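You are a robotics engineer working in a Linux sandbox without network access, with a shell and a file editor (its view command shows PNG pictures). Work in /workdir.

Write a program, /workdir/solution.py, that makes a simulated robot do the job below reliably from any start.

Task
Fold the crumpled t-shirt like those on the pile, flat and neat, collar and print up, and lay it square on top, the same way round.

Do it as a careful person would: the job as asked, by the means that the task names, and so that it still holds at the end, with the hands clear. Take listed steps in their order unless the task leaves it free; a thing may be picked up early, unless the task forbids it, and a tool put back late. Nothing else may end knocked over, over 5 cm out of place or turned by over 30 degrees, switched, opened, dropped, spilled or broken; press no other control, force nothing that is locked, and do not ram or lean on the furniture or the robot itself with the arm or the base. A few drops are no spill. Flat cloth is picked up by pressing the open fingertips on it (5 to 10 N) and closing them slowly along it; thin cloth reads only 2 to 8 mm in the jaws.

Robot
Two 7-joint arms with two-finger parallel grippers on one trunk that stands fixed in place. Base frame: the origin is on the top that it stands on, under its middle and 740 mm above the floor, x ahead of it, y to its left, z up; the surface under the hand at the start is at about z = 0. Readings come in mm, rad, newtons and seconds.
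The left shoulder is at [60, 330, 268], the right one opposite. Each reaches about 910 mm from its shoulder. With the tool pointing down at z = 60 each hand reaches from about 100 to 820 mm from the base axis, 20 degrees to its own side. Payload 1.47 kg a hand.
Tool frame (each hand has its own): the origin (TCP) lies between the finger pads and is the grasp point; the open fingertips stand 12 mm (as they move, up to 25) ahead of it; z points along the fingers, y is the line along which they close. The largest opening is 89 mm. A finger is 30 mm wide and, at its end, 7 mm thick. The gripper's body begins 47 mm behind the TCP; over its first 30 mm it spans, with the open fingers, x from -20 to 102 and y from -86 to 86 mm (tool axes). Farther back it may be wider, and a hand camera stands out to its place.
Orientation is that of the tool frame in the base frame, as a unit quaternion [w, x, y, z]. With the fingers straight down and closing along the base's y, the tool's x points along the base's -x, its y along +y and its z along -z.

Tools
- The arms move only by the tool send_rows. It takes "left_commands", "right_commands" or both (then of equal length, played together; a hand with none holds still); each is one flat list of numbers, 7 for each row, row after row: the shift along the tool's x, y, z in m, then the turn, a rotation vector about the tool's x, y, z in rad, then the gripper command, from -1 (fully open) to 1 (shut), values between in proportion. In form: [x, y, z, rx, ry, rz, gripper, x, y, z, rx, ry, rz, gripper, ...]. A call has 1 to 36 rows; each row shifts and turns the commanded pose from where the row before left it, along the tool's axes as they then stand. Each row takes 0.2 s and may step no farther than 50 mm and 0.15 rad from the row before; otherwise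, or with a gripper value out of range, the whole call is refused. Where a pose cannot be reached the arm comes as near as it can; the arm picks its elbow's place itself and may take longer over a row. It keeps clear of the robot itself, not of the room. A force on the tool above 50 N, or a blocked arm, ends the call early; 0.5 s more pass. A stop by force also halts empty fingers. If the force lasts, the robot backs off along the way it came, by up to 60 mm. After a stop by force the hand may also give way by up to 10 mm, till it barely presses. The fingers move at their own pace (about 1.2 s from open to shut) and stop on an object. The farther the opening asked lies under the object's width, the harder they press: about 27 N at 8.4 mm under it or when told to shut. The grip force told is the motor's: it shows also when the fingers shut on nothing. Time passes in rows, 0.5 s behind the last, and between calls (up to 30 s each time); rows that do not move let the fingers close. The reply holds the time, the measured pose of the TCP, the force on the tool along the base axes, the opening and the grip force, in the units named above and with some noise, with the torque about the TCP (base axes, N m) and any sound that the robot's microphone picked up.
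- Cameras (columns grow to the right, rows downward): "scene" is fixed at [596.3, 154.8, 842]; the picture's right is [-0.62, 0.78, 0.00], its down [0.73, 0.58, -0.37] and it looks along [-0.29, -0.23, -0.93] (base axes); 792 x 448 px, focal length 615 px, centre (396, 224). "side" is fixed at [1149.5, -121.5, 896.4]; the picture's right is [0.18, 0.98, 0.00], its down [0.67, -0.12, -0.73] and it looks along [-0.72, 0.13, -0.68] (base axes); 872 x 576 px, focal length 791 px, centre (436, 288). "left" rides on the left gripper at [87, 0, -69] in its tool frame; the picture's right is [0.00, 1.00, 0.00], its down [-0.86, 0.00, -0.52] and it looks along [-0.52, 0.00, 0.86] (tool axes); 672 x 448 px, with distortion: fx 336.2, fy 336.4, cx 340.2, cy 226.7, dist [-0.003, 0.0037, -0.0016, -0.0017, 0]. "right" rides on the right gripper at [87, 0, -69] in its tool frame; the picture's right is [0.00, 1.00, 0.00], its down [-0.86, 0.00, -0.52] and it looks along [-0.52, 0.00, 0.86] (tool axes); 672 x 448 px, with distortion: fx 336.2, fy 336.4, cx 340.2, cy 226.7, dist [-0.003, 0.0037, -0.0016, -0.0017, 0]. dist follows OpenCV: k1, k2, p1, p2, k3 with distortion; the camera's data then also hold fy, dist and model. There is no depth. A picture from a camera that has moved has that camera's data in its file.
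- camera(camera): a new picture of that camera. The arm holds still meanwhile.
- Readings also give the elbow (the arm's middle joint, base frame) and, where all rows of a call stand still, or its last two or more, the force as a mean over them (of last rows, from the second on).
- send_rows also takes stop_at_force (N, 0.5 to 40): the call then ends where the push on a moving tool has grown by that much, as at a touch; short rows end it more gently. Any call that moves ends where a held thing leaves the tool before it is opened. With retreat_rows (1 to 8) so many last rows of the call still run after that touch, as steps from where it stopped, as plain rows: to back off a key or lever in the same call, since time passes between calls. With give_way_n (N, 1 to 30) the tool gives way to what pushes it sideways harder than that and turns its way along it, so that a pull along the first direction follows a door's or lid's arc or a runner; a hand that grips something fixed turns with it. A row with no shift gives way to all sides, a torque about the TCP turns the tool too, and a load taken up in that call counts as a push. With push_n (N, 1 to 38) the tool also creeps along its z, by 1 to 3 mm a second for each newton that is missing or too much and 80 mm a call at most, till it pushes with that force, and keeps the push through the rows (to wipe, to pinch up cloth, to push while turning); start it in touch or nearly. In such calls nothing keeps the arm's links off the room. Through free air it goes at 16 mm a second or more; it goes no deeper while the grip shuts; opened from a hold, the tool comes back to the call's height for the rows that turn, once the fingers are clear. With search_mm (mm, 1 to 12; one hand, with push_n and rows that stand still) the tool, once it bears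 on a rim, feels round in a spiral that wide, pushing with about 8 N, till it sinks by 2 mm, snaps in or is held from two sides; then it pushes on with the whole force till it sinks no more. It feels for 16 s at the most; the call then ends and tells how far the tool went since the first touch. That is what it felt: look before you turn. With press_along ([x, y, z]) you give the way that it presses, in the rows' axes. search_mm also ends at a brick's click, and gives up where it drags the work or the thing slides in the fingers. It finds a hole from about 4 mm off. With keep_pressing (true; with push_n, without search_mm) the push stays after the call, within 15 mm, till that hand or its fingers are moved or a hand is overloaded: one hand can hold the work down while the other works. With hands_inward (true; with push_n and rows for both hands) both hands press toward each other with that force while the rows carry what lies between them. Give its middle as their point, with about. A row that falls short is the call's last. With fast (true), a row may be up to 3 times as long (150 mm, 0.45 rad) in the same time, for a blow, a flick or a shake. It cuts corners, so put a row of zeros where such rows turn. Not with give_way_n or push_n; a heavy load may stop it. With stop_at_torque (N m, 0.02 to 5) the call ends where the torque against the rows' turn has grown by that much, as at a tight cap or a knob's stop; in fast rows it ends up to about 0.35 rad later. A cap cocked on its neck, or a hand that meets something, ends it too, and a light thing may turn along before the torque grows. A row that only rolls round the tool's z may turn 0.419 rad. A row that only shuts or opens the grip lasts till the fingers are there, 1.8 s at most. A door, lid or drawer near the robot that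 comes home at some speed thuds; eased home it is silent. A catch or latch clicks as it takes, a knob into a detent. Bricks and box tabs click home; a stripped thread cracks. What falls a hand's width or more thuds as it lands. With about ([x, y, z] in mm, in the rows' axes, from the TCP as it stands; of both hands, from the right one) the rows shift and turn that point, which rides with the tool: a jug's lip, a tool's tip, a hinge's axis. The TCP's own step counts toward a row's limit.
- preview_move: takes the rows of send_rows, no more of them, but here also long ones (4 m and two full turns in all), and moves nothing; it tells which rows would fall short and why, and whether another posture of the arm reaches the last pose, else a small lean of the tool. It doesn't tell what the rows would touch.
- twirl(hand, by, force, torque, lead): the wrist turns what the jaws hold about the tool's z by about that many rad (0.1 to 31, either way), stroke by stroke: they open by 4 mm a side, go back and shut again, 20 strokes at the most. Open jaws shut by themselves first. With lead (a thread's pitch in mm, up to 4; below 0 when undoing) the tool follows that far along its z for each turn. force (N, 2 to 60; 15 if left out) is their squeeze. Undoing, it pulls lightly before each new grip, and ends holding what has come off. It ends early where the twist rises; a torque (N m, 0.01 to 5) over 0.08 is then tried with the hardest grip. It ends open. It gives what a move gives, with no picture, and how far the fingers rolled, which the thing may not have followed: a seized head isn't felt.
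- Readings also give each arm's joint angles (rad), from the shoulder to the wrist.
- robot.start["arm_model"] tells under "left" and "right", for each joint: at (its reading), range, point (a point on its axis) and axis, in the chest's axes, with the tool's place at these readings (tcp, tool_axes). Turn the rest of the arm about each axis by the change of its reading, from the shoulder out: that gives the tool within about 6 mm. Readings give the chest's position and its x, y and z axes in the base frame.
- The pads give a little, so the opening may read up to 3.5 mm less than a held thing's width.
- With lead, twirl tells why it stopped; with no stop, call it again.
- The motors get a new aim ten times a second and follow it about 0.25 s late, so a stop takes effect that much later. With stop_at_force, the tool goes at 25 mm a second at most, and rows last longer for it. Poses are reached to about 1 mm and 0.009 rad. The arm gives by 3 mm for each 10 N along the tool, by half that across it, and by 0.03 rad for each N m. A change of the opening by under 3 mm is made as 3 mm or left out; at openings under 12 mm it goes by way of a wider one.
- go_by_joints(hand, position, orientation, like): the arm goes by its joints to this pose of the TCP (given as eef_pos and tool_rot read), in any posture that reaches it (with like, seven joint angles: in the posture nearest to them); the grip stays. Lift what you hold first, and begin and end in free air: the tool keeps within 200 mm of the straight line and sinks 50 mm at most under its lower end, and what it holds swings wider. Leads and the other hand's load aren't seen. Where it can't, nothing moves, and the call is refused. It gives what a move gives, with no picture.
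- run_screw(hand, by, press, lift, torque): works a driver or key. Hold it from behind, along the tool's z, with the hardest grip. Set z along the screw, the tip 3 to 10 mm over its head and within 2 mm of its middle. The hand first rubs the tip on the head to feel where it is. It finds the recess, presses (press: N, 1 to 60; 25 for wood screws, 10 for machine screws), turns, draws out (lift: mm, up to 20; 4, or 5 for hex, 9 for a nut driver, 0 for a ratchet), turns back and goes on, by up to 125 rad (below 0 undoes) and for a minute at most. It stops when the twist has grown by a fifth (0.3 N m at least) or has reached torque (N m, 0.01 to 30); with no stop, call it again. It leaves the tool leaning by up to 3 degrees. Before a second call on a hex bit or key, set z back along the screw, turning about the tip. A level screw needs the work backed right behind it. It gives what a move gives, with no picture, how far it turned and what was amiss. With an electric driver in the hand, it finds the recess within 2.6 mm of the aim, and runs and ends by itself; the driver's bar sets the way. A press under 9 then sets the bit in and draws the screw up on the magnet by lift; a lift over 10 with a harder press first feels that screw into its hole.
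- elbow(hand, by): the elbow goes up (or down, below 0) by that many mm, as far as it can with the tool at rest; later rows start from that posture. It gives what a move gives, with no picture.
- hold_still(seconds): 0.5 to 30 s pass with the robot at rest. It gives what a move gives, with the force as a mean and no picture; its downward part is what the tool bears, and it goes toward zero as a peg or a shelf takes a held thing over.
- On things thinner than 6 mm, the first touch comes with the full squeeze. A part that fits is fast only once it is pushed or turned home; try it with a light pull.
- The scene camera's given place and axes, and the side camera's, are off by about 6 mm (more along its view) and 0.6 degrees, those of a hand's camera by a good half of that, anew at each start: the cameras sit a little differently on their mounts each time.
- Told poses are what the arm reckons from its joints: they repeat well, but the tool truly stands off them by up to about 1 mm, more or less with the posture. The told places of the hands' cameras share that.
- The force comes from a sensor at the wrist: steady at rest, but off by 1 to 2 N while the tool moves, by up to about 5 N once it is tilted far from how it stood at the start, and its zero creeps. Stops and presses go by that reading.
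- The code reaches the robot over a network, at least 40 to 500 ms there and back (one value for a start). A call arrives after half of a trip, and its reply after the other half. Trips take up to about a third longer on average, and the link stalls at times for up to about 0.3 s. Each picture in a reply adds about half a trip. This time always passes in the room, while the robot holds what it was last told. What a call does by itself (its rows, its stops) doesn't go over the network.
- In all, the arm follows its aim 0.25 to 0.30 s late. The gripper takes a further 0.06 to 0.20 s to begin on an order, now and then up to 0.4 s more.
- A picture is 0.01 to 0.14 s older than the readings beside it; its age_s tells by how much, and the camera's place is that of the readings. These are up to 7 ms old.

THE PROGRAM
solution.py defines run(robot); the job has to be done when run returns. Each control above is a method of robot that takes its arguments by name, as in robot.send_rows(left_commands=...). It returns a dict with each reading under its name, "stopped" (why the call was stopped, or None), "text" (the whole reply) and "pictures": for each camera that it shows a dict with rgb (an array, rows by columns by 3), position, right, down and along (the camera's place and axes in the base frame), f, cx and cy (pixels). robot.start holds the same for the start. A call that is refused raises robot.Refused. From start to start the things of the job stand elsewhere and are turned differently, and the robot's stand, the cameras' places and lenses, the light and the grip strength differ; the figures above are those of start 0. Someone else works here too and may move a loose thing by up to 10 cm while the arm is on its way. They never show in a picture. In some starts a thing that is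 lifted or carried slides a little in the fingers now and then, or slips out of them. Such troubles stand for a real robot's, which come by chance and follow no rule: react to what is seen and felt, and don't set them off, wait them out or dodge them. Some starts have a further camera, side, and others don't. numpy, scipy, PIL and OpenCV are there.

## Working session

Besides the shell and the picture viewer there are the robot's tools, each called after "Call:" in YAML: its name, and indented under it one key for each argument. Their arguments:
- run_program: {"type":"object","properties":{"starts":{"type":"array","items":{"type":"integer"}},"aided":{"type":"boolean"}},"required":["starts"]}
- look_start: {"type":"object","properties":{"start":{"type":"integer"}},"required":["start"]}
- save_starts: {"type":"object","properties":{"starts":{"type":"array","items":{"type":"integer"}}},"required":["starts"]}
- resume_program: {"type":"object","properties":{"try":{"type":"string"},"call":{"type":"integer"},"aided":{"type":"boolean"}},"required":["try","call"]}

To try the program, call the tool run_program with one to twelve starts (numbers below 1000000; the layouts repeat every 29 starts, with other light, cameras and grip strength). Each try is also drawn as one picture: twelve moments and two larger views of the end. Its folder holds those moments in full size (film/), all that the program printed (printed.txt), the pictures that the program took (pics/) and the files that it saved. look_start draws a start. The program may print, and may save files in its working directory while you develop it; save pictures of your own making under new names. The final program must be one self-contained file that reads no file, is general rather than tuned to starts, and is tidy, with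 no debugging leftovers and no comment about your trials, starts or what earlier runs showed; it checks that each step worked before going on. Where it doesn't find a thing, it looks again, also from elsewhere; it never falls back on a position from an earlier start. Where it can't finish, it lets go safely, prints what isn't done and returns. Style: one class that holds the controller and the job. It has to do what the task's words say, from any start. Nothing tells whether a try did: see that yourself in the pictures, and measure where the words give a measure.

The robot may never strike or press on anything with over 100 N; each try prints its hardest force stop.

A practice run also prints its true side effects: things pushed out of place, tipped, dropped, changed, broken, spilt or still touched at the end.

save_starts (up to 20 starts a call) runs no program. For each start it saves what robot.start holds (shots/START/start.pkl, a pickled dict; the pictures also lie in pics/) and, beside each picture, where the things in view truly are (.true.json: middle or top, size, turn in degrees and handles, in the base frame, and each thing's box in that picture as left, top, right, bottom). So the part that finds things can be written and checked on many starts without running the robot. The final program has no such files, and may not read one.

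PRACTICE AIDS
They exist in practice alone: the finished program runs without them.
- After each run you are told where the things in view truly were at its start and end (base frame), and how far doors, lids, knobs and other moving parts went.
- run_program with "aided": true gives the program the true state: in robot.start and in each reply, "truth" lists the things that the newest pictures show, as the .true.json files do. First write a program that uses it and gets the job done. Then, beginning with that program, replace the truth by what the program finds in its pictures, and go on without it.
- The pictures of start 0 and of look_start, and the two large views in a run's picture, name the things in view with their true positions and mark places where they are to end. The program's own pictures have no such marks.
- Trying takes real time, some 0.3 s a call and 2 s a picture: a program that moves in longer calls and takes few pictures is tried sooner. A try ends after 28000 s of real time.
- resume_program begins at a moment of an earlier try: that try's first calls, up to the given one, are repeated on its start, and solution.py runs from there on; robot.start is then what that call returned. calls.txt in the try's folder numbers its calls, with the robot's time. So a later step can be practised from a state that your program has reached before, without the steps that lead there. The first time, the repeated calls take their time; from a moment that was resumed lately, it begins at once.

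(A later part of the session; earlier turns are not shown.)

View /workdir/dev/m.png

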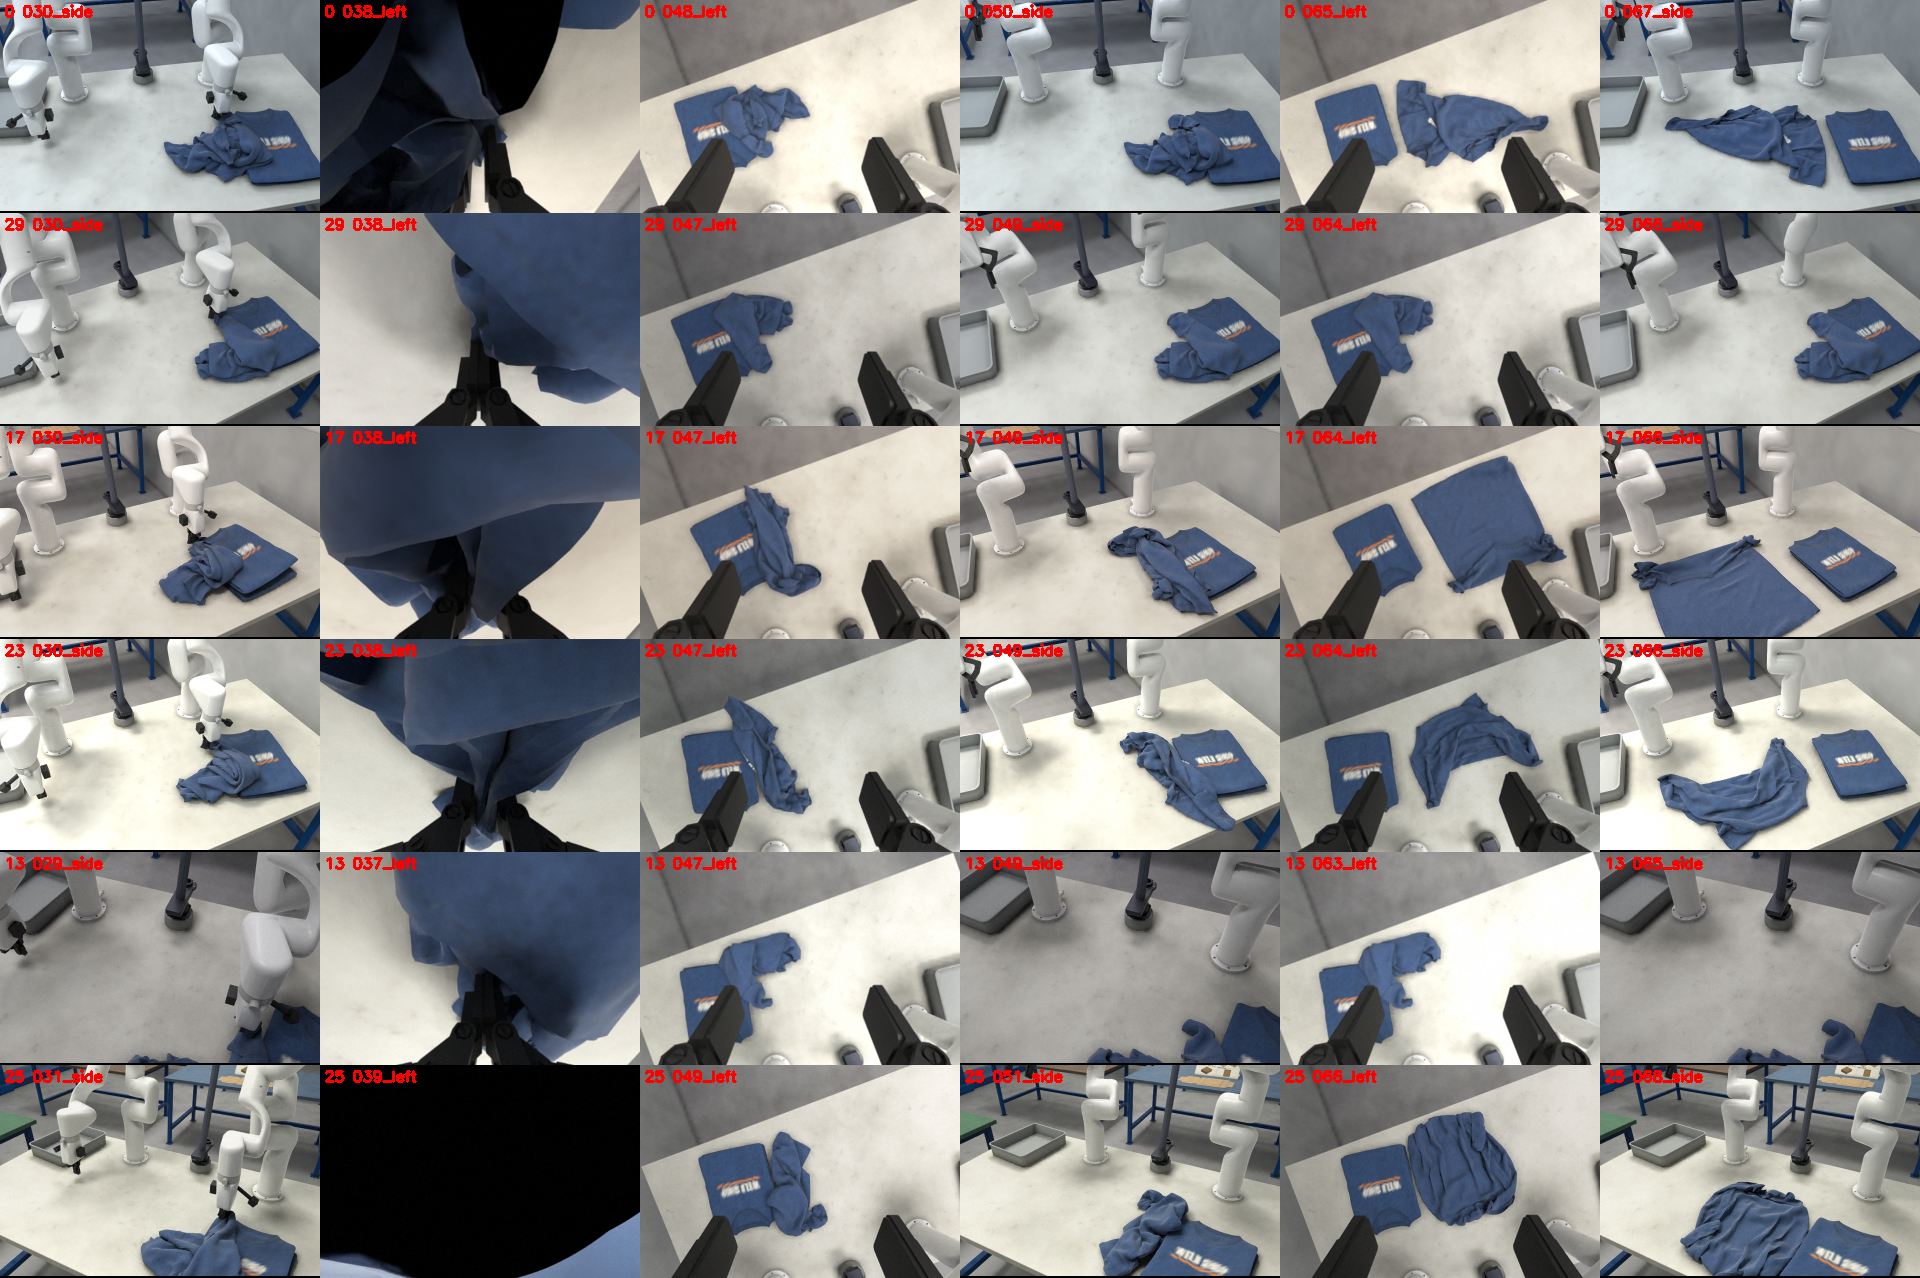

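```bash
cd /workdir; ls; ls dev runs; cat dev/base.py; cat dev/kin.py; cat dev/geo.py
```

```text
dev
pics
runs
shots
solution.py
start0
dev:
base.py
e1.py
e2.py
e3.py
geo.py
kin.py
layouts.json
m.png
m_scene.png
m_side.png
m_top.png
mont.py
t1.py
t2.py
t3.py
top.txt

runs:
003_start18
004_start0
005_start0
005_start17
005_start23
005_start29
006_start0
006_start13
006_start17
006_start23
006_start25
006_start26
006_start29
import time, pickle
import numpy as np, cv2
from scipy.spatial.transform import Rotation as Rot, Slerp
HANDS=('left','right')
def frame(z, x):
    z=np.array(z,float); z/=np.linalg.norm(z)
    x=np.array(x,float); x=x-z*(x@z); x/=np.linalg.norm(x)
    return Rot.from_matrix(np.column_stack([x,np.cross(z,x),z]))
def down(yaw=0.0, pitch=0.0):
    "fingers down, camera looking toward heading yaw (deg); pitch tilts fingers toward that heading"
    return Rot.from_euler('z',yaw,degrees=True)*Rot.from_euler('y',-pitch,degrees=True)*frame([0,0,-1],[-1,0,0])
class Base:
    def __init__(s, robot):
        s.r=robot; s.last=robot.start; s.grip={h:(-1.0 if robot.start[h+'_width']>60 else 1.0) for h in HANDS}; s.t0=time.time(); s.log=[]; s.n=0
    def pos(s,h): return np.array(s.last[h+'_eef_pos'],float)
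    def rot(s,h):
        w,x,y,z=s.last[h+'_tool_rot']; return Rot.from_quat([x,y,z,w])
    def note(s,what,rep):
        s.n+=1
        if 'left_eef_pos' in rep: s.last=rep
        print(f"[{s.n}] {what} t={rep.get('clock')} wall={time.time()-s.t0:.0f} stop={rep.get('stopped')} pics={list(rep.get('pictures',{}))}", *[f"| {h[0]} {s.last[h+'_eef_pos']} w={s.last[h+'_width']} F={s.last[h+'_ft_force']}" for h in HANDS],flush=True)
        for l in rep.get('text','').split('\n'):
            if 'reach' in l or 'sound' in l or 'short' in l or 'slip' in l: print('    !',l)
        return rep
    def rows(s,h,poses,grips):
        p,R=s.pos(h),s.rot(h); out=[]
        for (q,S),g in zip(poses,grips):
            out.append([*(R.inv().apply(q-p)/1000),*(R.inv()*S).as_rotvec(),g]); p,R=q,S
        return np.array(out)
    def move(s, step=45, turn=0.14, rest=0, grip=None, **kw):
        "kw: left=[(p,R),...] right=[...] way points; other keys go to send_rows"
        paths={h:kw.pop(h) for h in HANDS if h in kw}
        paths={h:(v if isinstance(v,list) else [v]) for h,v in paths.items()}
        if grip: s.grip.update(grip)
        cur={h:(s.pos(h),s.rot(h)) for h in paths}; poses={h:[] for h in paths}
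        for k in range(max(len(v) for v in paths.values())):
            tg={}
            for h,v in paths.items():
                p,R=v[min(k,len(v)-1)]
                tg[h]=(cur[h][0] if p is None else np.array(p,float), cur[h][1] if R is None else R)
            n=max(max(int(np.ceil(np.linalg.norm(tg[h][0]-cur[h][0])/step)),int(np.ceil((cur[h][1].inv()*tg[h][1]).magnitude()/turn)),1) for h in paths)
            for h in paths:
                rv=(cur[h][1].inv()*tg[h][1]).as_rotvec()
                for i in range(1,n+1): poses[h].append((cur[h][0]+(tg[h][0]-cur[h][0])*i/n, cur[h][1]*Rot.from_rotvec(rv*i/n)))
                cur[h]=tg[h]
        for h in paths: poses[h]+= [poses[h][-1]]*rest
        N=len(next(iter(poses.values())))
        for a in range(0,N,36):
            args={h+'_commands':[float(v) for v in s.rows(h,poses[h][a:a+36],[s.grip[h]]*36).ravel()] for h in paths}
            rep=s.note('move',s.r.send_rows(**args,**kw))
            if rep['stopped']: break
        return rep
    def still(s,grips,**kw):
        "grips: {hand: list of gripper commands}"
        args={h+'_commands':[float(v) for g in gs for v in [0,0,0,0,0,0,g]] for h,gs in grips.items()}
        for h,gs in grips.items(): s.grip[h]=gs[-1]
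        return s.note('still',s.r.send_rows(**args,**kw))
    def cam(s,c,name=None):
        rep=s.r.camera(camera=c); s.note('cam '+c,rep)
        if 'truth' in rep: print('   truth',[t for t in rep['truth'] if 'work' in t['name']] if isinstance(rep['truth'],list) else rep['truth'])
        return rep['pictures'][c]
def tool(az,pitch,roll=0):
    return Rot.from_euler('z',az,degrees=True)*Rot.from_euler('y',-pitch,degrees=True)*frame([0,0,-1],[1,0,0])*Rot.from_euler('z',roll,degrees=True)
def quat(R):
    x,y,z,w=R.as_quat(); return [float(w),float(x),float(y),float(z)]
class Bot(Base):
    def __init__(s,robot):
        super().__init__(robot); s.arm={h:Arm(robot.start,h) for h in HANDS}; s.truth=None
    def goto(s,h,p,R):
        p=np.array(p,float); q,e=s.arm[h].ik(p,R,s.arm[h].seed(p),iters=80)
        if e: print('ik error',h,p,e)
        try: return s.note('goto',s.r.go_by_joints(hand=h,position=[float(v) for v in p],orientation=quat(R),like=[float(v) for v in q]))
        except s.r.Refused as ex:
            print('refused',ex); return s.move(**{h:(p,R)})
    def see(s,c):
        rep=s.r.camera(camera=c); s.n+=1
        t=[t for t in rep.get('truth',[]) if 'work' in t['name']]
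        if t: s.truth=t[0]; print(f"[{s.n}] cam {c}",t[0]['own_corners'],t[0]['neck'],t[0]['lies_open'],flush=True)
        else: print(f"[{s.n}] cam {c}")
        return rep['pictures'][c]
    def az(s,h,p):
        d=np.array(p[:2])-s.arm[h].shoulder[:2]; return np.degrees(np.arctan2(d[1],d[0]))
def other(h): return 'left' if h=='right' else 'right'
def unit(a): return np.array([np.cos(np.radians(a)),np.sin(np.radians(a)),0.0])
def opening(w): return float(np.clip(1-w/44.5,-1,1))
class Bot2(Bot):
    def note(s,what,rep):
        super().note(what,rep)
        if 'left_eef_pos' in rep: print('      q',*[np.round(rep[h+'_joint angles'],2).tolist() for h in HANDS])
        return rep
    def lean(s,h,p):
        d=np.array(p,float)-s.arm[h].shoulder; r=np.hypot(d[0],d[1])
        best=None
        for a in sorted(range(-40,125,2),key=abs):
            t=np.radians(a); w=np.hypot(r-247*np.sin(t)-76*np.cos(t),d[2]+247*np.cos(t)-76*np.sin(t))
            bad=max(w-615,0)+max(230-w,0)
            if best is None or bad<best[0]-1e-6: best=(bad,a)
            if bad==0: break
        return best[1]
    def carry(s,h,p,xaz,tilt=(0,0)):
        "pose at p, camera side toward azimuth xaz, leaning radially as needed; tilt=(azimuth, deg) extra lean"
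        az=s.az(h,p); a=s.lean(h,p)
        ex=Rot.from_rotvec(unit(tilt[0]-90)*np.radians(tilt[1]))
        return (np.array(p,float),Rot.from_rotvec(unit(az-90)*np.radians(a))*ex*tool(xaz,0))
    def pair(s,pts,haz,sub=3,**kw):
        "pts: list of (pl,pr); haz azimuth of right->left"
        P={h:[] for h in HANDS}; cur=[s.pos(h) for h in HANDS]
        for pp in pts:
            n=max(1,int(np.ceil(max(np.linalg.norm(np.array(a)-c) for a,c in zip(pp,cur))/132)))
            for i in range(1,n+1):
                for h,a,c in zip(HANDS,pp,cur):
                    P[h].append(s.carry(h,c+(np.array(a)-c)*i/n,haz if h=='left' else haz-180))
            cur=[np.array(a,float) for a in pp]
        return s.move(**P,**kw)
    def pinch(s,tg,w=45,force=7,rows=6):
        "tg: {hand:(xy,xaz,z surface)}"
        s.move(**{h:[s.carry(h,[*v[0],120],v[1]),(np.array([*v[0],v[2]+36]),tool(v[1],0))] for h,v in tg.items()},grip={h:opening(w) for h in tg})
        g0=opening(w)
        seq=[g0]*4+list(np.linspace(g0,1,rows+1)[1:])+[1]
        s.still({h:seq for h in tg},push_n=force)
class Arm:
    def __init__(s, start, hand):
        m=start['arm_model'][hand]; s.hand=hand
        A=np.array(start['chest axes'],float).T; c=np.array(start['chest position'],float)
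        s.at=np.array(m['at']); s.lo,s.hi=np.array(m['range']).T
        s.point=np.array(m['point'])@A.T+c; s.axis=np.array(m['axis'])@A.T
        s.axis/=np.linalg.norm(s.axis,axis=1)[:,None]
        s.tcp=A@np.array(m['tcp'])+c; s.axes=A@np.array(m['tool_axes']).T
        s.K=np.array([[[0,-a[2],a[1]],[a[2],0,-a[0]],[-a[1],a[0],0]] for a in s.axis]); s.K2=s.K@s.K
        s.shoulder=s.point[0]
    def fk(s,q):
        d=np.asarray(q)-s.at
        T=np.eye(3)+np.sin(d)[:,None,None]*s.K+(1-np.cos(d))[:,None,None]*s.K2
        R=np.eye(3); t=np.zeros(3); P=np.empty((7,3)); W=np.empty((7,3))
        for i in range(7):
            P[i]=R@s.point[i]+t; W[i]=R@s.axis[i]
            R=R@T[i]; t=P[i]-R@s.point[i]
        return R@s.tcp+t, R@s.axes, P, W
    def ik(s,p,R,q,iters=40,margin=0.08):
        M=R.as_matrix(); q=np.array(q,float)
        for _ in range(iters):
            x,X,P,W=s.fk(q)
            e=np.r_[(p-x)/300,cv2.Rodrigues(M@X.T)[0].ravel()]
            if np.abs(e).max()<2e-3: return q,0.0
            J=np.vstack([np.cross(W,x-P).T/300,W.T])
            for k in range(2):
                dq=J.T@np.linalg.solve(J@J.T+0.003*np.eye(6),e)
                hit=((q>=s.hi-margin)&(dq>0))|((q<=s.lo+margin)&(dq<0))
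                if not hit.any(): break
                J[:,hit]=0
            q=np.clip(q+dq*min(1,0.5/np.abs(dq).max()),s.lo+margin,s.hi-margin)
        return q,float(np.linalg.norm(e))
    def seed(s,p):
        az=np.arctan2(p[1]-s.shoulder[1],p[0]-s.shoulder[0])*s.axis[0][2]
        return np.array([az,0,0,1.5,0,1.2,0.0])
import cv2, numpy as np, pickle, json
def project(p, P):
    d=P-np.asarray(p['position'])
    z=d@np.asarray(p['along']); x=d@np.asarray(p['right'])/z; y=d@np.asarray(p['down'])/z
    if 'dist' in p:
        k1,k2,p1,p2,k3=p['dist']; r2=np.minimum(x*x+y*y,4)
        s=1+k1*r2+k2*r2*r2+k3*r2**3
        x,y=x*s+2*p1*x*y+p2*(r2+2*x*x), y*s+p1*(r2+2*y*y)+2*p2*x*y
    return x*p['f']+p['cx'], y*p.get('fy',p['f'])+p['cy'], z
def topview(p, x0=-500,x1=1100,y0=-900,y1=900,res=4,z=0):
    # rows: x from x1 down to x0; columns: y from y1 to y0
    xs=np.arange(x1,x0,-res); ys=np.arange(y1,y0,-res)
    X,Y=np.meshgrid(xs,ys,indexing='ij')
    P=np.dstack([X,Y,np.full_like(X,z)]).astype(float)
    u,v,zz=project(p,P)
    h,w=p['rgb'].shape[:2]
    ok=(zz>0)&(u>=0)&(v>=0)&(u<w-1)&(v<h-1)
    im=cv2.remap(p['rgb'],u.astype(np.float32),v.astype(np.float32),cv2.INTER_LINEAR)
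    im[~ok]=0
    return im,ok
```

```bash
cd /workdir; cat dev/e3.py; cat dev/mont.py; cat dev/layouts.json | head -c 5000
```

```text
def probe(b):
    robot=b.r; h='right'
    for roll in (0,90,-90):
      for az in (0,60):
        base=np.array([60,-330,0.]); b.goto(h,base+unit(az)*400+[0,0,200],tool(az,0,roll))
        for tilt in (0,-20,-40):
            poses=[(base+unit(az)*r+[0,0,140],tool(az,tilt,roll)) for r in (400,)]+[(base+unit(az)*r+[0,0,140 if az==0 else 30],tool(az,tilt,roll)) for r in (300,260,220,190,160,130)]
            rows=b.rows(h,poses,[-1]*len(poses))
            print(roll,az,tilt,robot.preview_move(right_commands=[float(v) for v in rows.ravel()])['text'][:600])
def run(robot):
    b=Bot2(robot)
    T=[t for t in robot.start['truth'] if 'work' in t['name']][0]
    key=round(robot.start['pictures']['scene']['position'][0])
    V={596:dict(w=45,f=7,drag=0,yc=-80),558:dict(w=30,f=7,drag=60,yc=-80),663:dict(w=60,f=7,drag=60,yc=-130),557:dict(w=89,f=7,drag=0,yc=-80),218:dict(w=45,f=10,drag=100,yc=-60),647:dict(w=45,f=4,drag=30,yc=-130),623:None}[key]; print('variant',V,time.ctime())
    c=np.array(T['centre'])
    b.move(left=([350,330,400],None),right=([350,-330,400],None))
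    if V is None: return probe(b)
    b.goto('left',[450,330,500],tool(0,31)); b.goto('right',[450,-250,400],tool(10,20))
    h='right'; a=b.az(h,c)
    b.move(right=[([c[0],c[1],200],tool(a,0)),([c[0],c[1],80],None)],grip={'right':-0.3})
    b.still({h:[1]})
    H=np.array([440,-20,970.])
    b.move(right=[([c[0],c[1],300],None),(H,tool(b.az(h,H),105))],left=[([450,330,500],None),([300,330,560],tool(-60,100))],rest=3)
    held=[]
    for k in range(2):
        g=other(h); sg=1 if g=='left' else -1
        b.see(g); b.see('side')
        oc=np.array(b.truth['own_corners']); i=int(np.argmin(oc[:,2])); held.append(i); t=oc[i]+[0,0,18]
        print('target',i,t)
        R=tool(b.az(g,t),100); z=R.apply([0,0,1])
        b.move(**{g:[(t-z*130-[0,0,40],R),(t-[0,0,40],R),(t,R)]})
        b.still({g:[1]})
        if k==0:
            b.still({h:[-1]})
            b.move(**{h:([300,-sg*330,800],tool(0,80))})
            b.move(**{g:(H,tool(b.az(g,H),105)),h:([300,-sg*330,380],tool(sg*60,100))},rest=3)
            h=g
    yc=V['yc']
    def P(x,z,span): return ([x,yc+span/2,z],[x,yc-span/2,z])
    b.move(left=b.carry('left',[500,yc+200,620],0),right=b.carry('right',[500,yc-250,520],0))
    b.pair([P(550,520,690),P(660,470,690)],90,rest=3); b.see('side')
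    b.pair([P(660,430,690),P(380,130,690),P(340,50,690)],90)
    b.see('side')
    b.still({'left':[-1]})
    b.move(left=[([340,yc+345,200],None),([450,30,620],tool(-20,31))]); b.see('left')
    oc=np.array(b.truth['own_corners']); j=({0,1,2,3}-set(held)); j=max(j,key=lambda i:oc[i][0]); print('next',j,oc[j])
    b.pinch({'left':(oc[j][:2]-[15,0],0-90 if False else 90,0)},w=V['w'],force=V['f']); b.see('left')
    b.move(left=(b.pos('left')+[0,0,150],None),right=(b.pos('right')+[0,0,150],None))
    for it in range(2):
        b.pair([P(550,600,500),P(680,580,510)],90,rest=3); b.see('side')
        b.pair([P(680,540,510),P(280+V['drag'],90,510),P(260,32,510)],90)
        b.still({h:[opening(50)] for h in HANDS})
        b.move(left=[(b.pos('left')+[0,0,120],None),([450,60,620],tool(-20,31))],right=[(b.pos('right')+[0,0,120],None),([400,-420,500],tool(0,31))],grip={h:-1 for h in HANDS})
        b.see('left'); b.see('right'); b.see('side')
        if it==1: break
        oc=np.array(b.truth['own_corners']); far=np.argsort(-oc[:,0])[:2]; far=sorted(far,key=lambda i:-oc[i][1]); m=oc.mean(0)
        tg={}
        for h,i in zip(HANDS,far):
            d=m[:2]-oc[i][:2]; tg[h]=(oc[i][:2]+d/np.linalg.norm(d)*25,90 if h=='left' else -90,0)
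        print(tg)
        b.pinch(tg,w=V['w'],force=V['f'])
        b.move(left=(b.pos('left')+[0,0,100],None),right=(b.pos('right')+[0,0,100],None)); b.see('left'); b.see('right')
    print(time.ctime())
import cv2, numpy as np, sys
def mont(ims, cols, w=None, labels=None):
    if w is None: w=ims[0].shape[1]
    out=[]
    for i,im in enumerate(ims):
        if im.ndim==2: im=np.dstack([im]*3)
        h=int(im.shape[0]*w/im.shape[1])
        im=cv2.resize(im,(w,h),interpolation=cv2.INTER_AREA)
        if labels: cv2.putText(im,str(labels[i]),(4,16),cv2.FONT_HERSHEY_SIMPLEX,0.5,(0,0,255),2)
        out.append(im)
    H=max(o.shape[0] for o in out)
    rows=(len(out)+cols-1)//cols
    M=np.zeros((rows*H,cols*w,3),np.uint8)
    for i,o in enumerate(out):
        M[(i//cols)*H:(i//cols)*H+o.shape[0],(i%cols)*w:(i%cols+1)*w]=o
    return M
if __name__=='__main__':
    out=sys.argv[1]; cols=int(sys.argv[2]); w=int(sys.argv[3]); fs=sys.argv[4:]
    cv2.imwrite(out,mont([cv2.imread(f) for f in fs],cols,w,[f.split('/')[-1][:-4] for f in fs]))
{"0": {"ang": 0, "edge": 744.0, "pile": [494.0, 420.0], "yaw": 92.0, "heap": [550.0, 38.0]}, "1": {"ang": 45, "edge": 350.0, "pile": [483.0, 410.0], "yaw": 35.0, "heap": [224.0, 40.0]}, "2": {"ang": 45, "edge": 602.0, "pile": [717.0, 341.0], "yaw": 56.0, "heap": [558.0, -30.0]}, "3": {"ang": 45, "edge": 552.0, "pile": [699.0, 350.0], "yaw": 28.0, "heap": [491.0, 13.0]}, "4": {"ang": 45, "edge": 494.0, "pile": [600.0, 359.0], "yaw": 49.0, "heap": [417.0, -45.0]}, "5": {"ang": 45, "edge": 546.0, "pile": [603.0, 247.0], "yaw": 42.0, "heap": [479.0, -3.0]}, "6": {"ang": 45, "edge": 450.0, "pile": [628.0, 328.0], "yaw": 39.0, "heap": [401.0, 161.0]}, "7": {"ang": 45, "edge": 396.0, "pile": [573.0, 362.0], "yaw": 46.0, "heap": [309.0, 87.0]}, "8":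 {"ang": 45, "edge": 550.0, "pile": [637.0, 283.0], "yaw": 31.0, "heap": [414.0, -42.0]}, "9": {"ang": 45, "edge": 546.0, "pile": [800, 375], "yaw": 62, "heap": [482.0, 129.0]}, "10": {"ang": 45, "edge": 450.0, "pile": [578.0, 318.0], "yaw": 61.0, "heap": [337.0, 7.0]}, "11": {"ang": 45, "edge": 448.0, "pile": [674.0, 444.0], "yaw": 50.0, "heap": [490.0, 159.0]}, "12": {"ang": 45, "edge": 398.0, "pile": [560.0, 492.0], "yaw": 58.0, "heap": [372.0, 159.0]}, "13": {"ang": 0, "edge": 710.0, "pile": [414.0, 477.0], "yaw": 76.0, "heap": [485.0, 84.0]}, "14": {"ang": 45, "edge": 598.0, "pile": [668.0, 319.0], "yaw": 42.0, "heap": [474.0, -108.0]}, "15": {"ang": 45, "edge": 500.0, "pile": [674.0, 364.0], "yaw": 40.0, "heap": [439.0, 32.0]}, "16": {"ang": 45, "edge": 500.0, "pile": [765, 330], "yaw": 50, "heap": [516.0, 56.0]}, "17": {"ang": 0, "edge": 746.0, "pile": [492.0, 332.0], "yaw": 94.0, "heap": [554.0, 35.0]}, "18": {"ang": 90, "edge": 446.0, "pile": [636.0, -207.0], "yaw": 7.0, "heap": [178.0, -164.0]}, "19": {"ang": 45, "edge": 446.0, "pile": [453.0, 282.0], "yaw": 45.0, "heap": [268.0, -35.0]}, "20": {"ang": 45, "edge": 394.0, "pile": [416.0, 274.0], "yaw": 48.0, "heap": [248.0, -7.0]}, "21": {"ang": 45, "edge": 598.0, "pile": [608.0, 197.0], "yaw": 54.0, "heap": [458.0, -142.0]}, "22": {"ang": 45, "edge": 448.0, "pile": [652.0, 377.0], "yaw": 52.0, "heap": [431.0, 83.0]}, "23": {"ang": 0, "edge": 752.0, "pile": [479.0, 420.0], "yaw": 77.0, "heap": [535.0, -49.0]}, "24": {"ang": 45, "edge": 596.0, "pile": [626.0, 220.0], "yaw": 45.0, "heap": [490.0, -72.0]}, "25": {"ang": 0, "edge": 758.0, "pile": [493.0, 323.0], "yaw": 81.0, "heap": [546.0, -119.0]}, "26": {"ang": 0, "edge": 746.0, "pile": [401.0, 357.0], "yaw": 82.0, "heap": [550.0, -45.0]}, "27": {"ang": 45, "edge":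 548.0, "pile": [745, 385], "yaw": 58, "heap": [550.0, 91.0]}, "28": {"ang": 45, "edge": 596.0, "pile": [640, 315], "yaw": 40, "heap": [439.0, -20.0]}}
```

View /workdir/start0/pics/000_side.png

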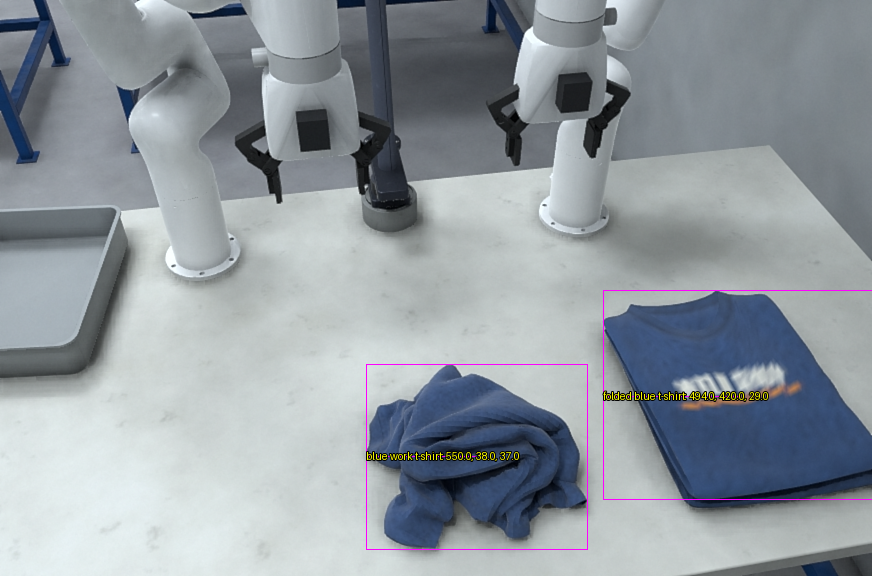

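```bash
cd /workdir; ls runs/006_start17/pics | head -80; ls runs/005_start29/pics; python3 dev/mont.py dev/m.png 2 800 runs/006_start17/pics/064_left.png runs/006_start17/pics/066_side.png runs/006_start17/pics/065_right.png; cat runs/005_start29/calls.txt | head -70
```

```text
000_left.json
000_left.png
000_right.json
000_right.png
000_scene.json
000_scene.png
000_side.json
000_side.png
011_left.json
011_left.png
012_side.json
012_side.png
020_right.json
020_right.png
021_side.json
021_side.png
027_side.json
027_side.png
030_side.json
030_side.png
034_left.json
034_left.png
038_left.json
038_left.png
042_side.json
042_side.png
047_left.json
047_left.png
048_right.json
048_right.png
049_side.json
049_side.png
055_left.json
055_left.png
056_right.json
056_right.png
059_side.json
059_side.png
064_left.json
064_left.png
065_right.json
065_right.png
066_side.json
066_side.png
000_left.json
000_left.png
000_right.json
000_right.png
000_scene.json
000_scene.png
000_side.json
000_side.png
005_left.json
005_left.png
006_right.json
006_right.png
013_left.json
013_left.png
016_left.json
016_left.png
017_side.json
017_side.png
019_left.json
019_left.png
022_left.json
022_left.png
024_left.json
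024_left.png
030_right.json
030_right.png
033_right.json
033_right.png
034_side.json
034_side.png
036_right.json
036_right.png
038_right.json
038_right.png
041_right.json
041_right.png
043_side.json
043_side.png
046_side.json
046_side.png
047_left.json
047_left.png
048_right.json
048_right.png
049_scene.json
049_scene.png
054_right.json
054_right.png
055_left.json
055_left.png
056_side.json
056_side.png
1 1.9 s send_rows
2 5.7 s go_by_joints
3 9.4 s go_by_joints
4 9.5 s camera
5 9.7 s camera
6 13.6 s send_rows
7 15.8 s send_rows
8 21.2 s send_rows
9 24.4 s send_rows
10 24.5 s camera
11 27.2 s send_rows
12 27.3 s camera
13 27.4 s camera
14 30.6 s send_rows
15 30.6 s camera
16 33.0 s send_rows
17 33.0 s camera
18 35.3 s send_rows
19 35.4 s camera
20 37.5 s send_rows
21 40.1 s send_rows
22 43.4 s send_rows
23 44.6 s send_rows
24 44.7 s camera
25 46.6 s send_rows
26 46.7 s camera
27 46.8 s camera
28 49.1 s send_rows
29 49.2 s camera
30 50.7 s send_rows
31 50.8 s camera
32 56.5 s send_rows
33 56.7 s camera
34 60.8 s send_rows
35 60.9 s camera
36 63.2 s send_rows
37 63.3 s camera
38 63.5 s camera
39 63.6 s camera
40 63.7 s camera
41 65.0 s send_rows
42 67.0 s send_rows
43 71.3 s send_rows
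44 71.4 s camera
45 71.5 s camera
46 71.7 s camera
```

View /workdir/dev/m.png

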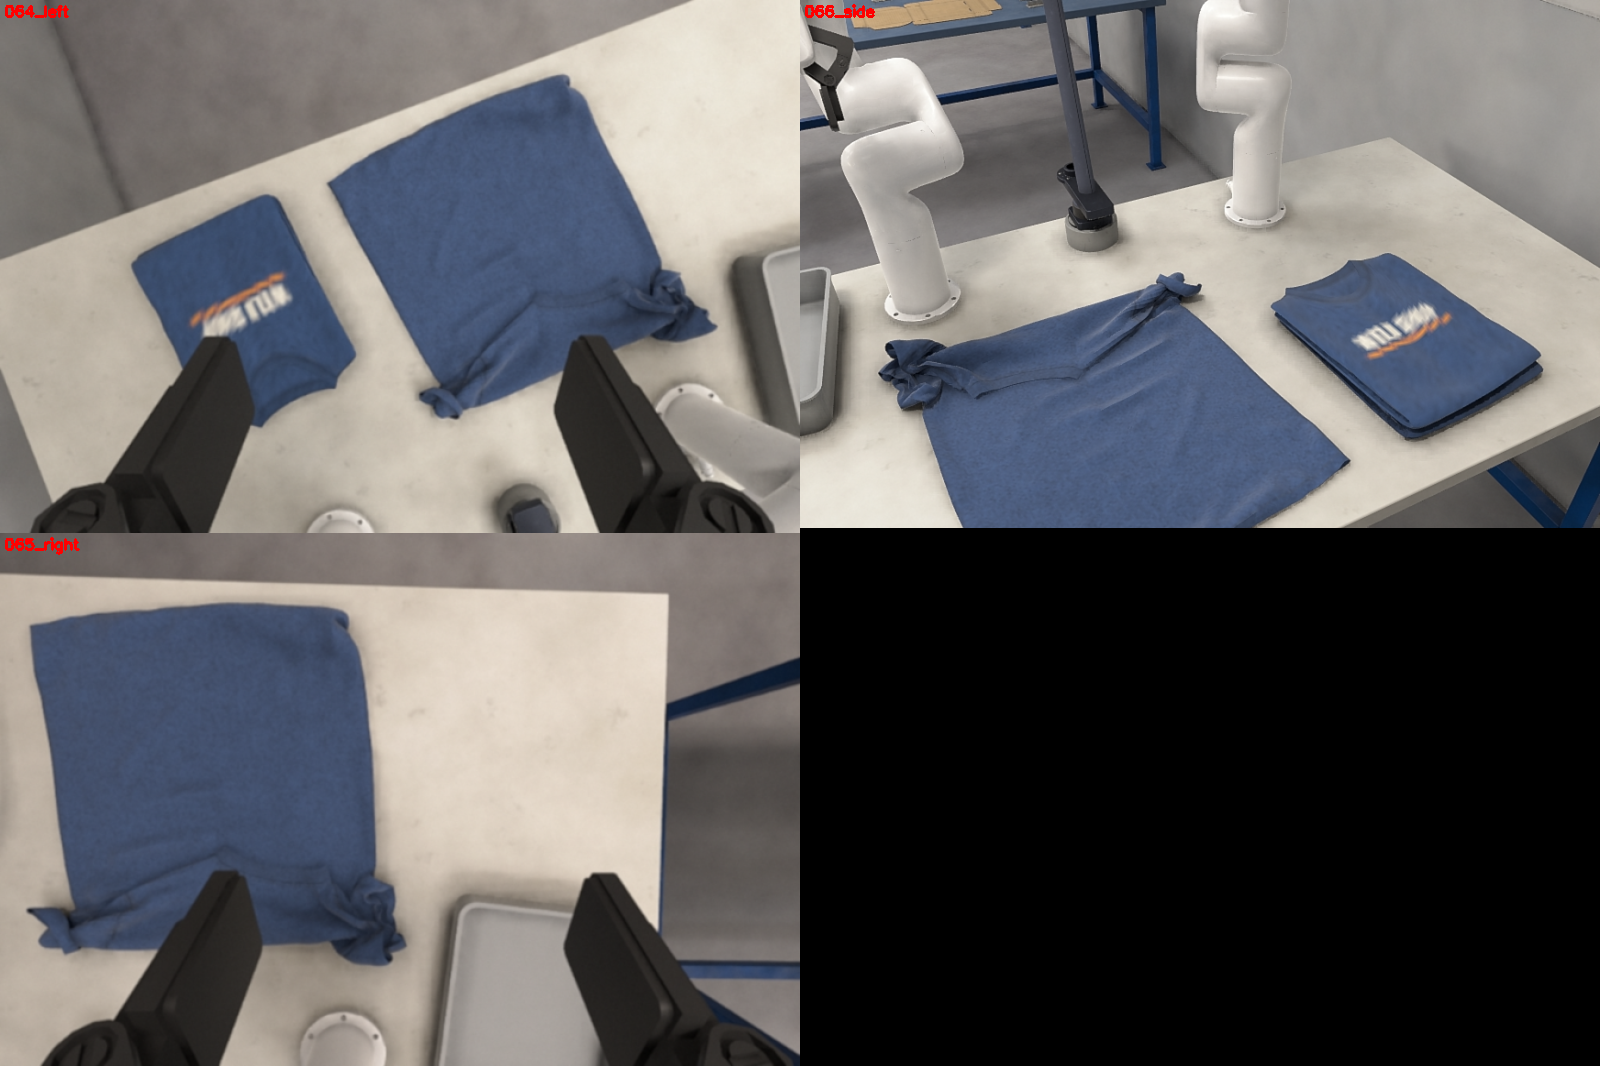

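```bash
cd /workdir; cat > solution.py <<'E'
import time
def run(robot):
    print(time.ctime(), sorted(robot.start.keys()))
    for k in range(3): robot.hold_still(seconds=4)
    print(time.ctime())
E
python3 - <<'E'
import json,numpy as np
L=json.load(open('/workdir/dev/layouts.json'))
for k,l in L.items():
    a=np.radians(l['yaw']); u=np.array([np.cos(a),np.sin(a)]); v=np.array([u[1],-u[0]]); p=np.array(l['pile'])
    R=np.array([60,-330]); Lb=np.array([60,330])
    n=np.linalg.norm
    print(k,l['ang'],'R near-fold %4.0f near-collar %4.0f | L far-fold %4.0f far-collar %4.0f'%(n(p-u*130+v*175-R),n(p-u*130-v*175-R),n(p+u*130+v*175-Lb),n(p+u*130-v*175-Lb)), '| L near-collar %4.0f R farfold %4.0f'%(n(p-u*130-v*175-Lb),n(p+u*130+v*175-R)))
E
```

```text
0 0 R near-fold  877 near-collar  668 | L far-fold  645 far-collar  332 | L near-collar  268 R farfold 1073
1 45 R near-fold  668 near-collar  837 | L far-fold  630 far-collar  522 | L near-collar  262 R farfold  920
2 45 R near-fold  865 near-collar  794 | L far-fold  875 far-collar  623 | L near-collar  439 R farfold 1109
3 45 R near-fold  764 near-collar  891 | L far-fold  839 far-collar  712 | L near-collar  456 R farfold 1021
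4 45 R near-fold  756 near-collar  776 | L far-fold  757 far-collar  549 | L near-collar  326 R farfold 1013
5 45 R near-fold  669 near-collar  702 | L far-fold  767 far-collar  539 | L near-collar  332 R farfold  926
6 45 R near-fold  726 near-collar  797 | L far-fold  781 far-collar  599 | L near-collar  361 R farfold  986
7 45 R near-fold  727 near-collar  779 | L far-fold  729 far-collar  538 | L near-collar  303 R farfold  986
8 45 R near-fold  682 near-collar  791 | L far-fold  789 far-collar  622 | L near-collar  377 R farfold  942
9 45 R near-fold  976 near-collar  853 | L far-fold  959 far-collar  690 | L near-collar  525 R farfold 1207
10 45 R near-fold  756 near-collar  689 | L far-fold  734 far-collar  467 | L near-collar  305 R farfold  999
11 45 R near-fold  870 near-collar  881 | L far-fold  838 far-collar  651 | L near-collar  416 R farfold 1127
12 45 R near-fold  848 near-collar  853 | L far-fold  739 far-collar  557 | L near-collar  317 R farfold 1104
13 0 R near-fold  806 near-collar  739 | L far-fold  601 far-collar  382 | L near-collar  165 R farfold 1050
14 45 R near-fold  763 near-collar  797 | L far-fold  823 far-collar  623 | L near-collar  396 R farfold 1021
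15 45 R near-fold  787 near-collar  846 | L far-fold  826 far-collar  652 | L near-collar  411 R farfold 1047
16 45 R near-fold  878 near-collar  831 | L far-fold  923 far-collar  688 | L near-collar  488 R farfold 1127
17 0 R near-fold  822 near-collar  584 | L far-fold  615 far-collar  276 | L near-collar  301 R farfold 1002
18 90 R near-fold  473 near-collar  510 | L far-fold 1005 far-collar  767 | L near-collar  570 R farfold  727
19 45 R near-fold  581 near-collar  668 | L far-fold  614 far-collar  398 | L near-collar  178 R farfold  841
20 45 R near-fold  558 near-collar  640 | L far-fold  578 far-collar  350 | L near-collar  143 R farfold  818
21 45 R near-fold  691 near-collar  620 | L far-fold  777 far-collar  489 | L near-collar  357 R farfold  931
22 45 R near-fold  818 near-collar  805 | L far-fold  811 far-collar  593 | L near-collar  378 R farfold 1072
23 0 R near-fold  809 near-collar  698 | L far-fold  644 far-collar  378 | L near-collar  219 R farfold 1041
24 45 R near-fold  685 near-collar  679 | L far-fold  794 far-collar  545 | L near-collar  359 R farfold  938
25 0 R near-fold  768 near-collar  602 | L far-fold  633 far-collar  318 | L near-collar  263 R farfold  980
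26 0 R near-fold  729 near-collar  602 | L far-fold  548 far-collar  259 | L near-collar  168 R farfold  954
27 45 R near-fold  920 near-collar  840 | L far-fold  905 far-collar  658 | L near-collar  469 R farfold 1162
28 45 R near-fold  731 near-collar  787 | L far-fold  795 far-collar  602 | L near-collar  370 R farfold  990
```

Call:
resume_program:
  try: "005_start29"
  call: 2
  aided: true

```text
start 29: the program ran to its end; ended at 19 s after 3 calls; force stops 0; side effects: none; picture: runs/007_start29/film.png
truly, at the start (base frame, mm): blue work t-shirt middle [550.0, 38.0, 37.0], its own corners (two of the hem, then the upper outer ends) [[642.0, 92.0, 2.0], [561.0, 6.0, 2.0], [657.0, -63.0, 1.0], [590.0, 100.0, 1.0]], the middle of its top edge [458.0, -79.0, 2.0], 14% lying open
truly, at the end (base frame, mm): blue work t-shirt middle [550.0, 38.0, 37.0], its own corners (two of the hem, then the upper outer ends) [[642.0, 92.0, 2.0], [561.0, 6.0, 2.0], [657.0, -63.0, 1.0], [590.0, 100.0, 1.0]], the middle of its top edge [458.0, -79.0, 2.0], 14% lying open
Sun Dec 27 09:36:43 2026 ['arm_model', 'chest axes', 'chest position', 'clock', 'left_eef_pos', 'left_elbow', 'left_ft_force', 'left_gripper_force', 'left_joint angles', 'left_moment', 'left_tool_rot', 'left_width', 'pictures', 'right_eef_pos', 'right_elbow', 'right_ft_force', 'right_gripper_force', 'right_joint angles', 'right_moment', 'right_tool_rot', 'right_width', 'stopped', 'text', 'truth']
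Sun Dec 27 09:36:52 2026
```

Call:
resume_program:
  try: "005_start0"
  call: 2
  aided: true

```text
start 0: the program ran to its end; ended at 20 s after 3 calls; force stops 0; side effects: none; picture: runs/008_start0/film.png
truly, at the start (base frame, mm): blue work t-shirt middle [550.0, 38.0, 37.0], its own corners (two of the hem, then the upper outer ends) [[642.0, 92.0, 2.0], [561.0, 6.0, 2.0], [657.0, -63.0, 1.0], [590.0, 100.0, 1.0]], the middle of its top edge [458.0, -79.0, 2.0], 14% lying open; folded blue t-shirt middle [494.0, 420.0, 29.0], turned 92.0 degrees
truly, at the end (base frame, mm): blue work t-shirt middle [550.0, 38.0, 37.0], its own corners (two of the hem, then the upper outer ends) [[642.0, 92.0, 2.0], [561.0, 6.0, 2.0], [657.0, -63.0, 1.0], [590.0, 100.0, 1.0]], the middle of its top edge [458.0, -79.0, 2.0], 14% lying open
Sun Dec 27 09:37:53 2026 ['arm_model', 'chest axes', 'chest position', 'clock', 'left_eef_pos', 'left_elbow', 'left_ft_force', 'left_gripper_force', 'left_joint angles', 'left_moment', 'left_tool_rot', 'left_width', 'pictures', 'right_eef_pos', 'right_elbow', 'right_ft_force', 'right_gripper_force', 'right_joint angles', 'right_moment', 'right_tool_rot', 'right_width', 'stopped', 'text', 'truth']
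Sun Dec 27 09:38:09 2026
```

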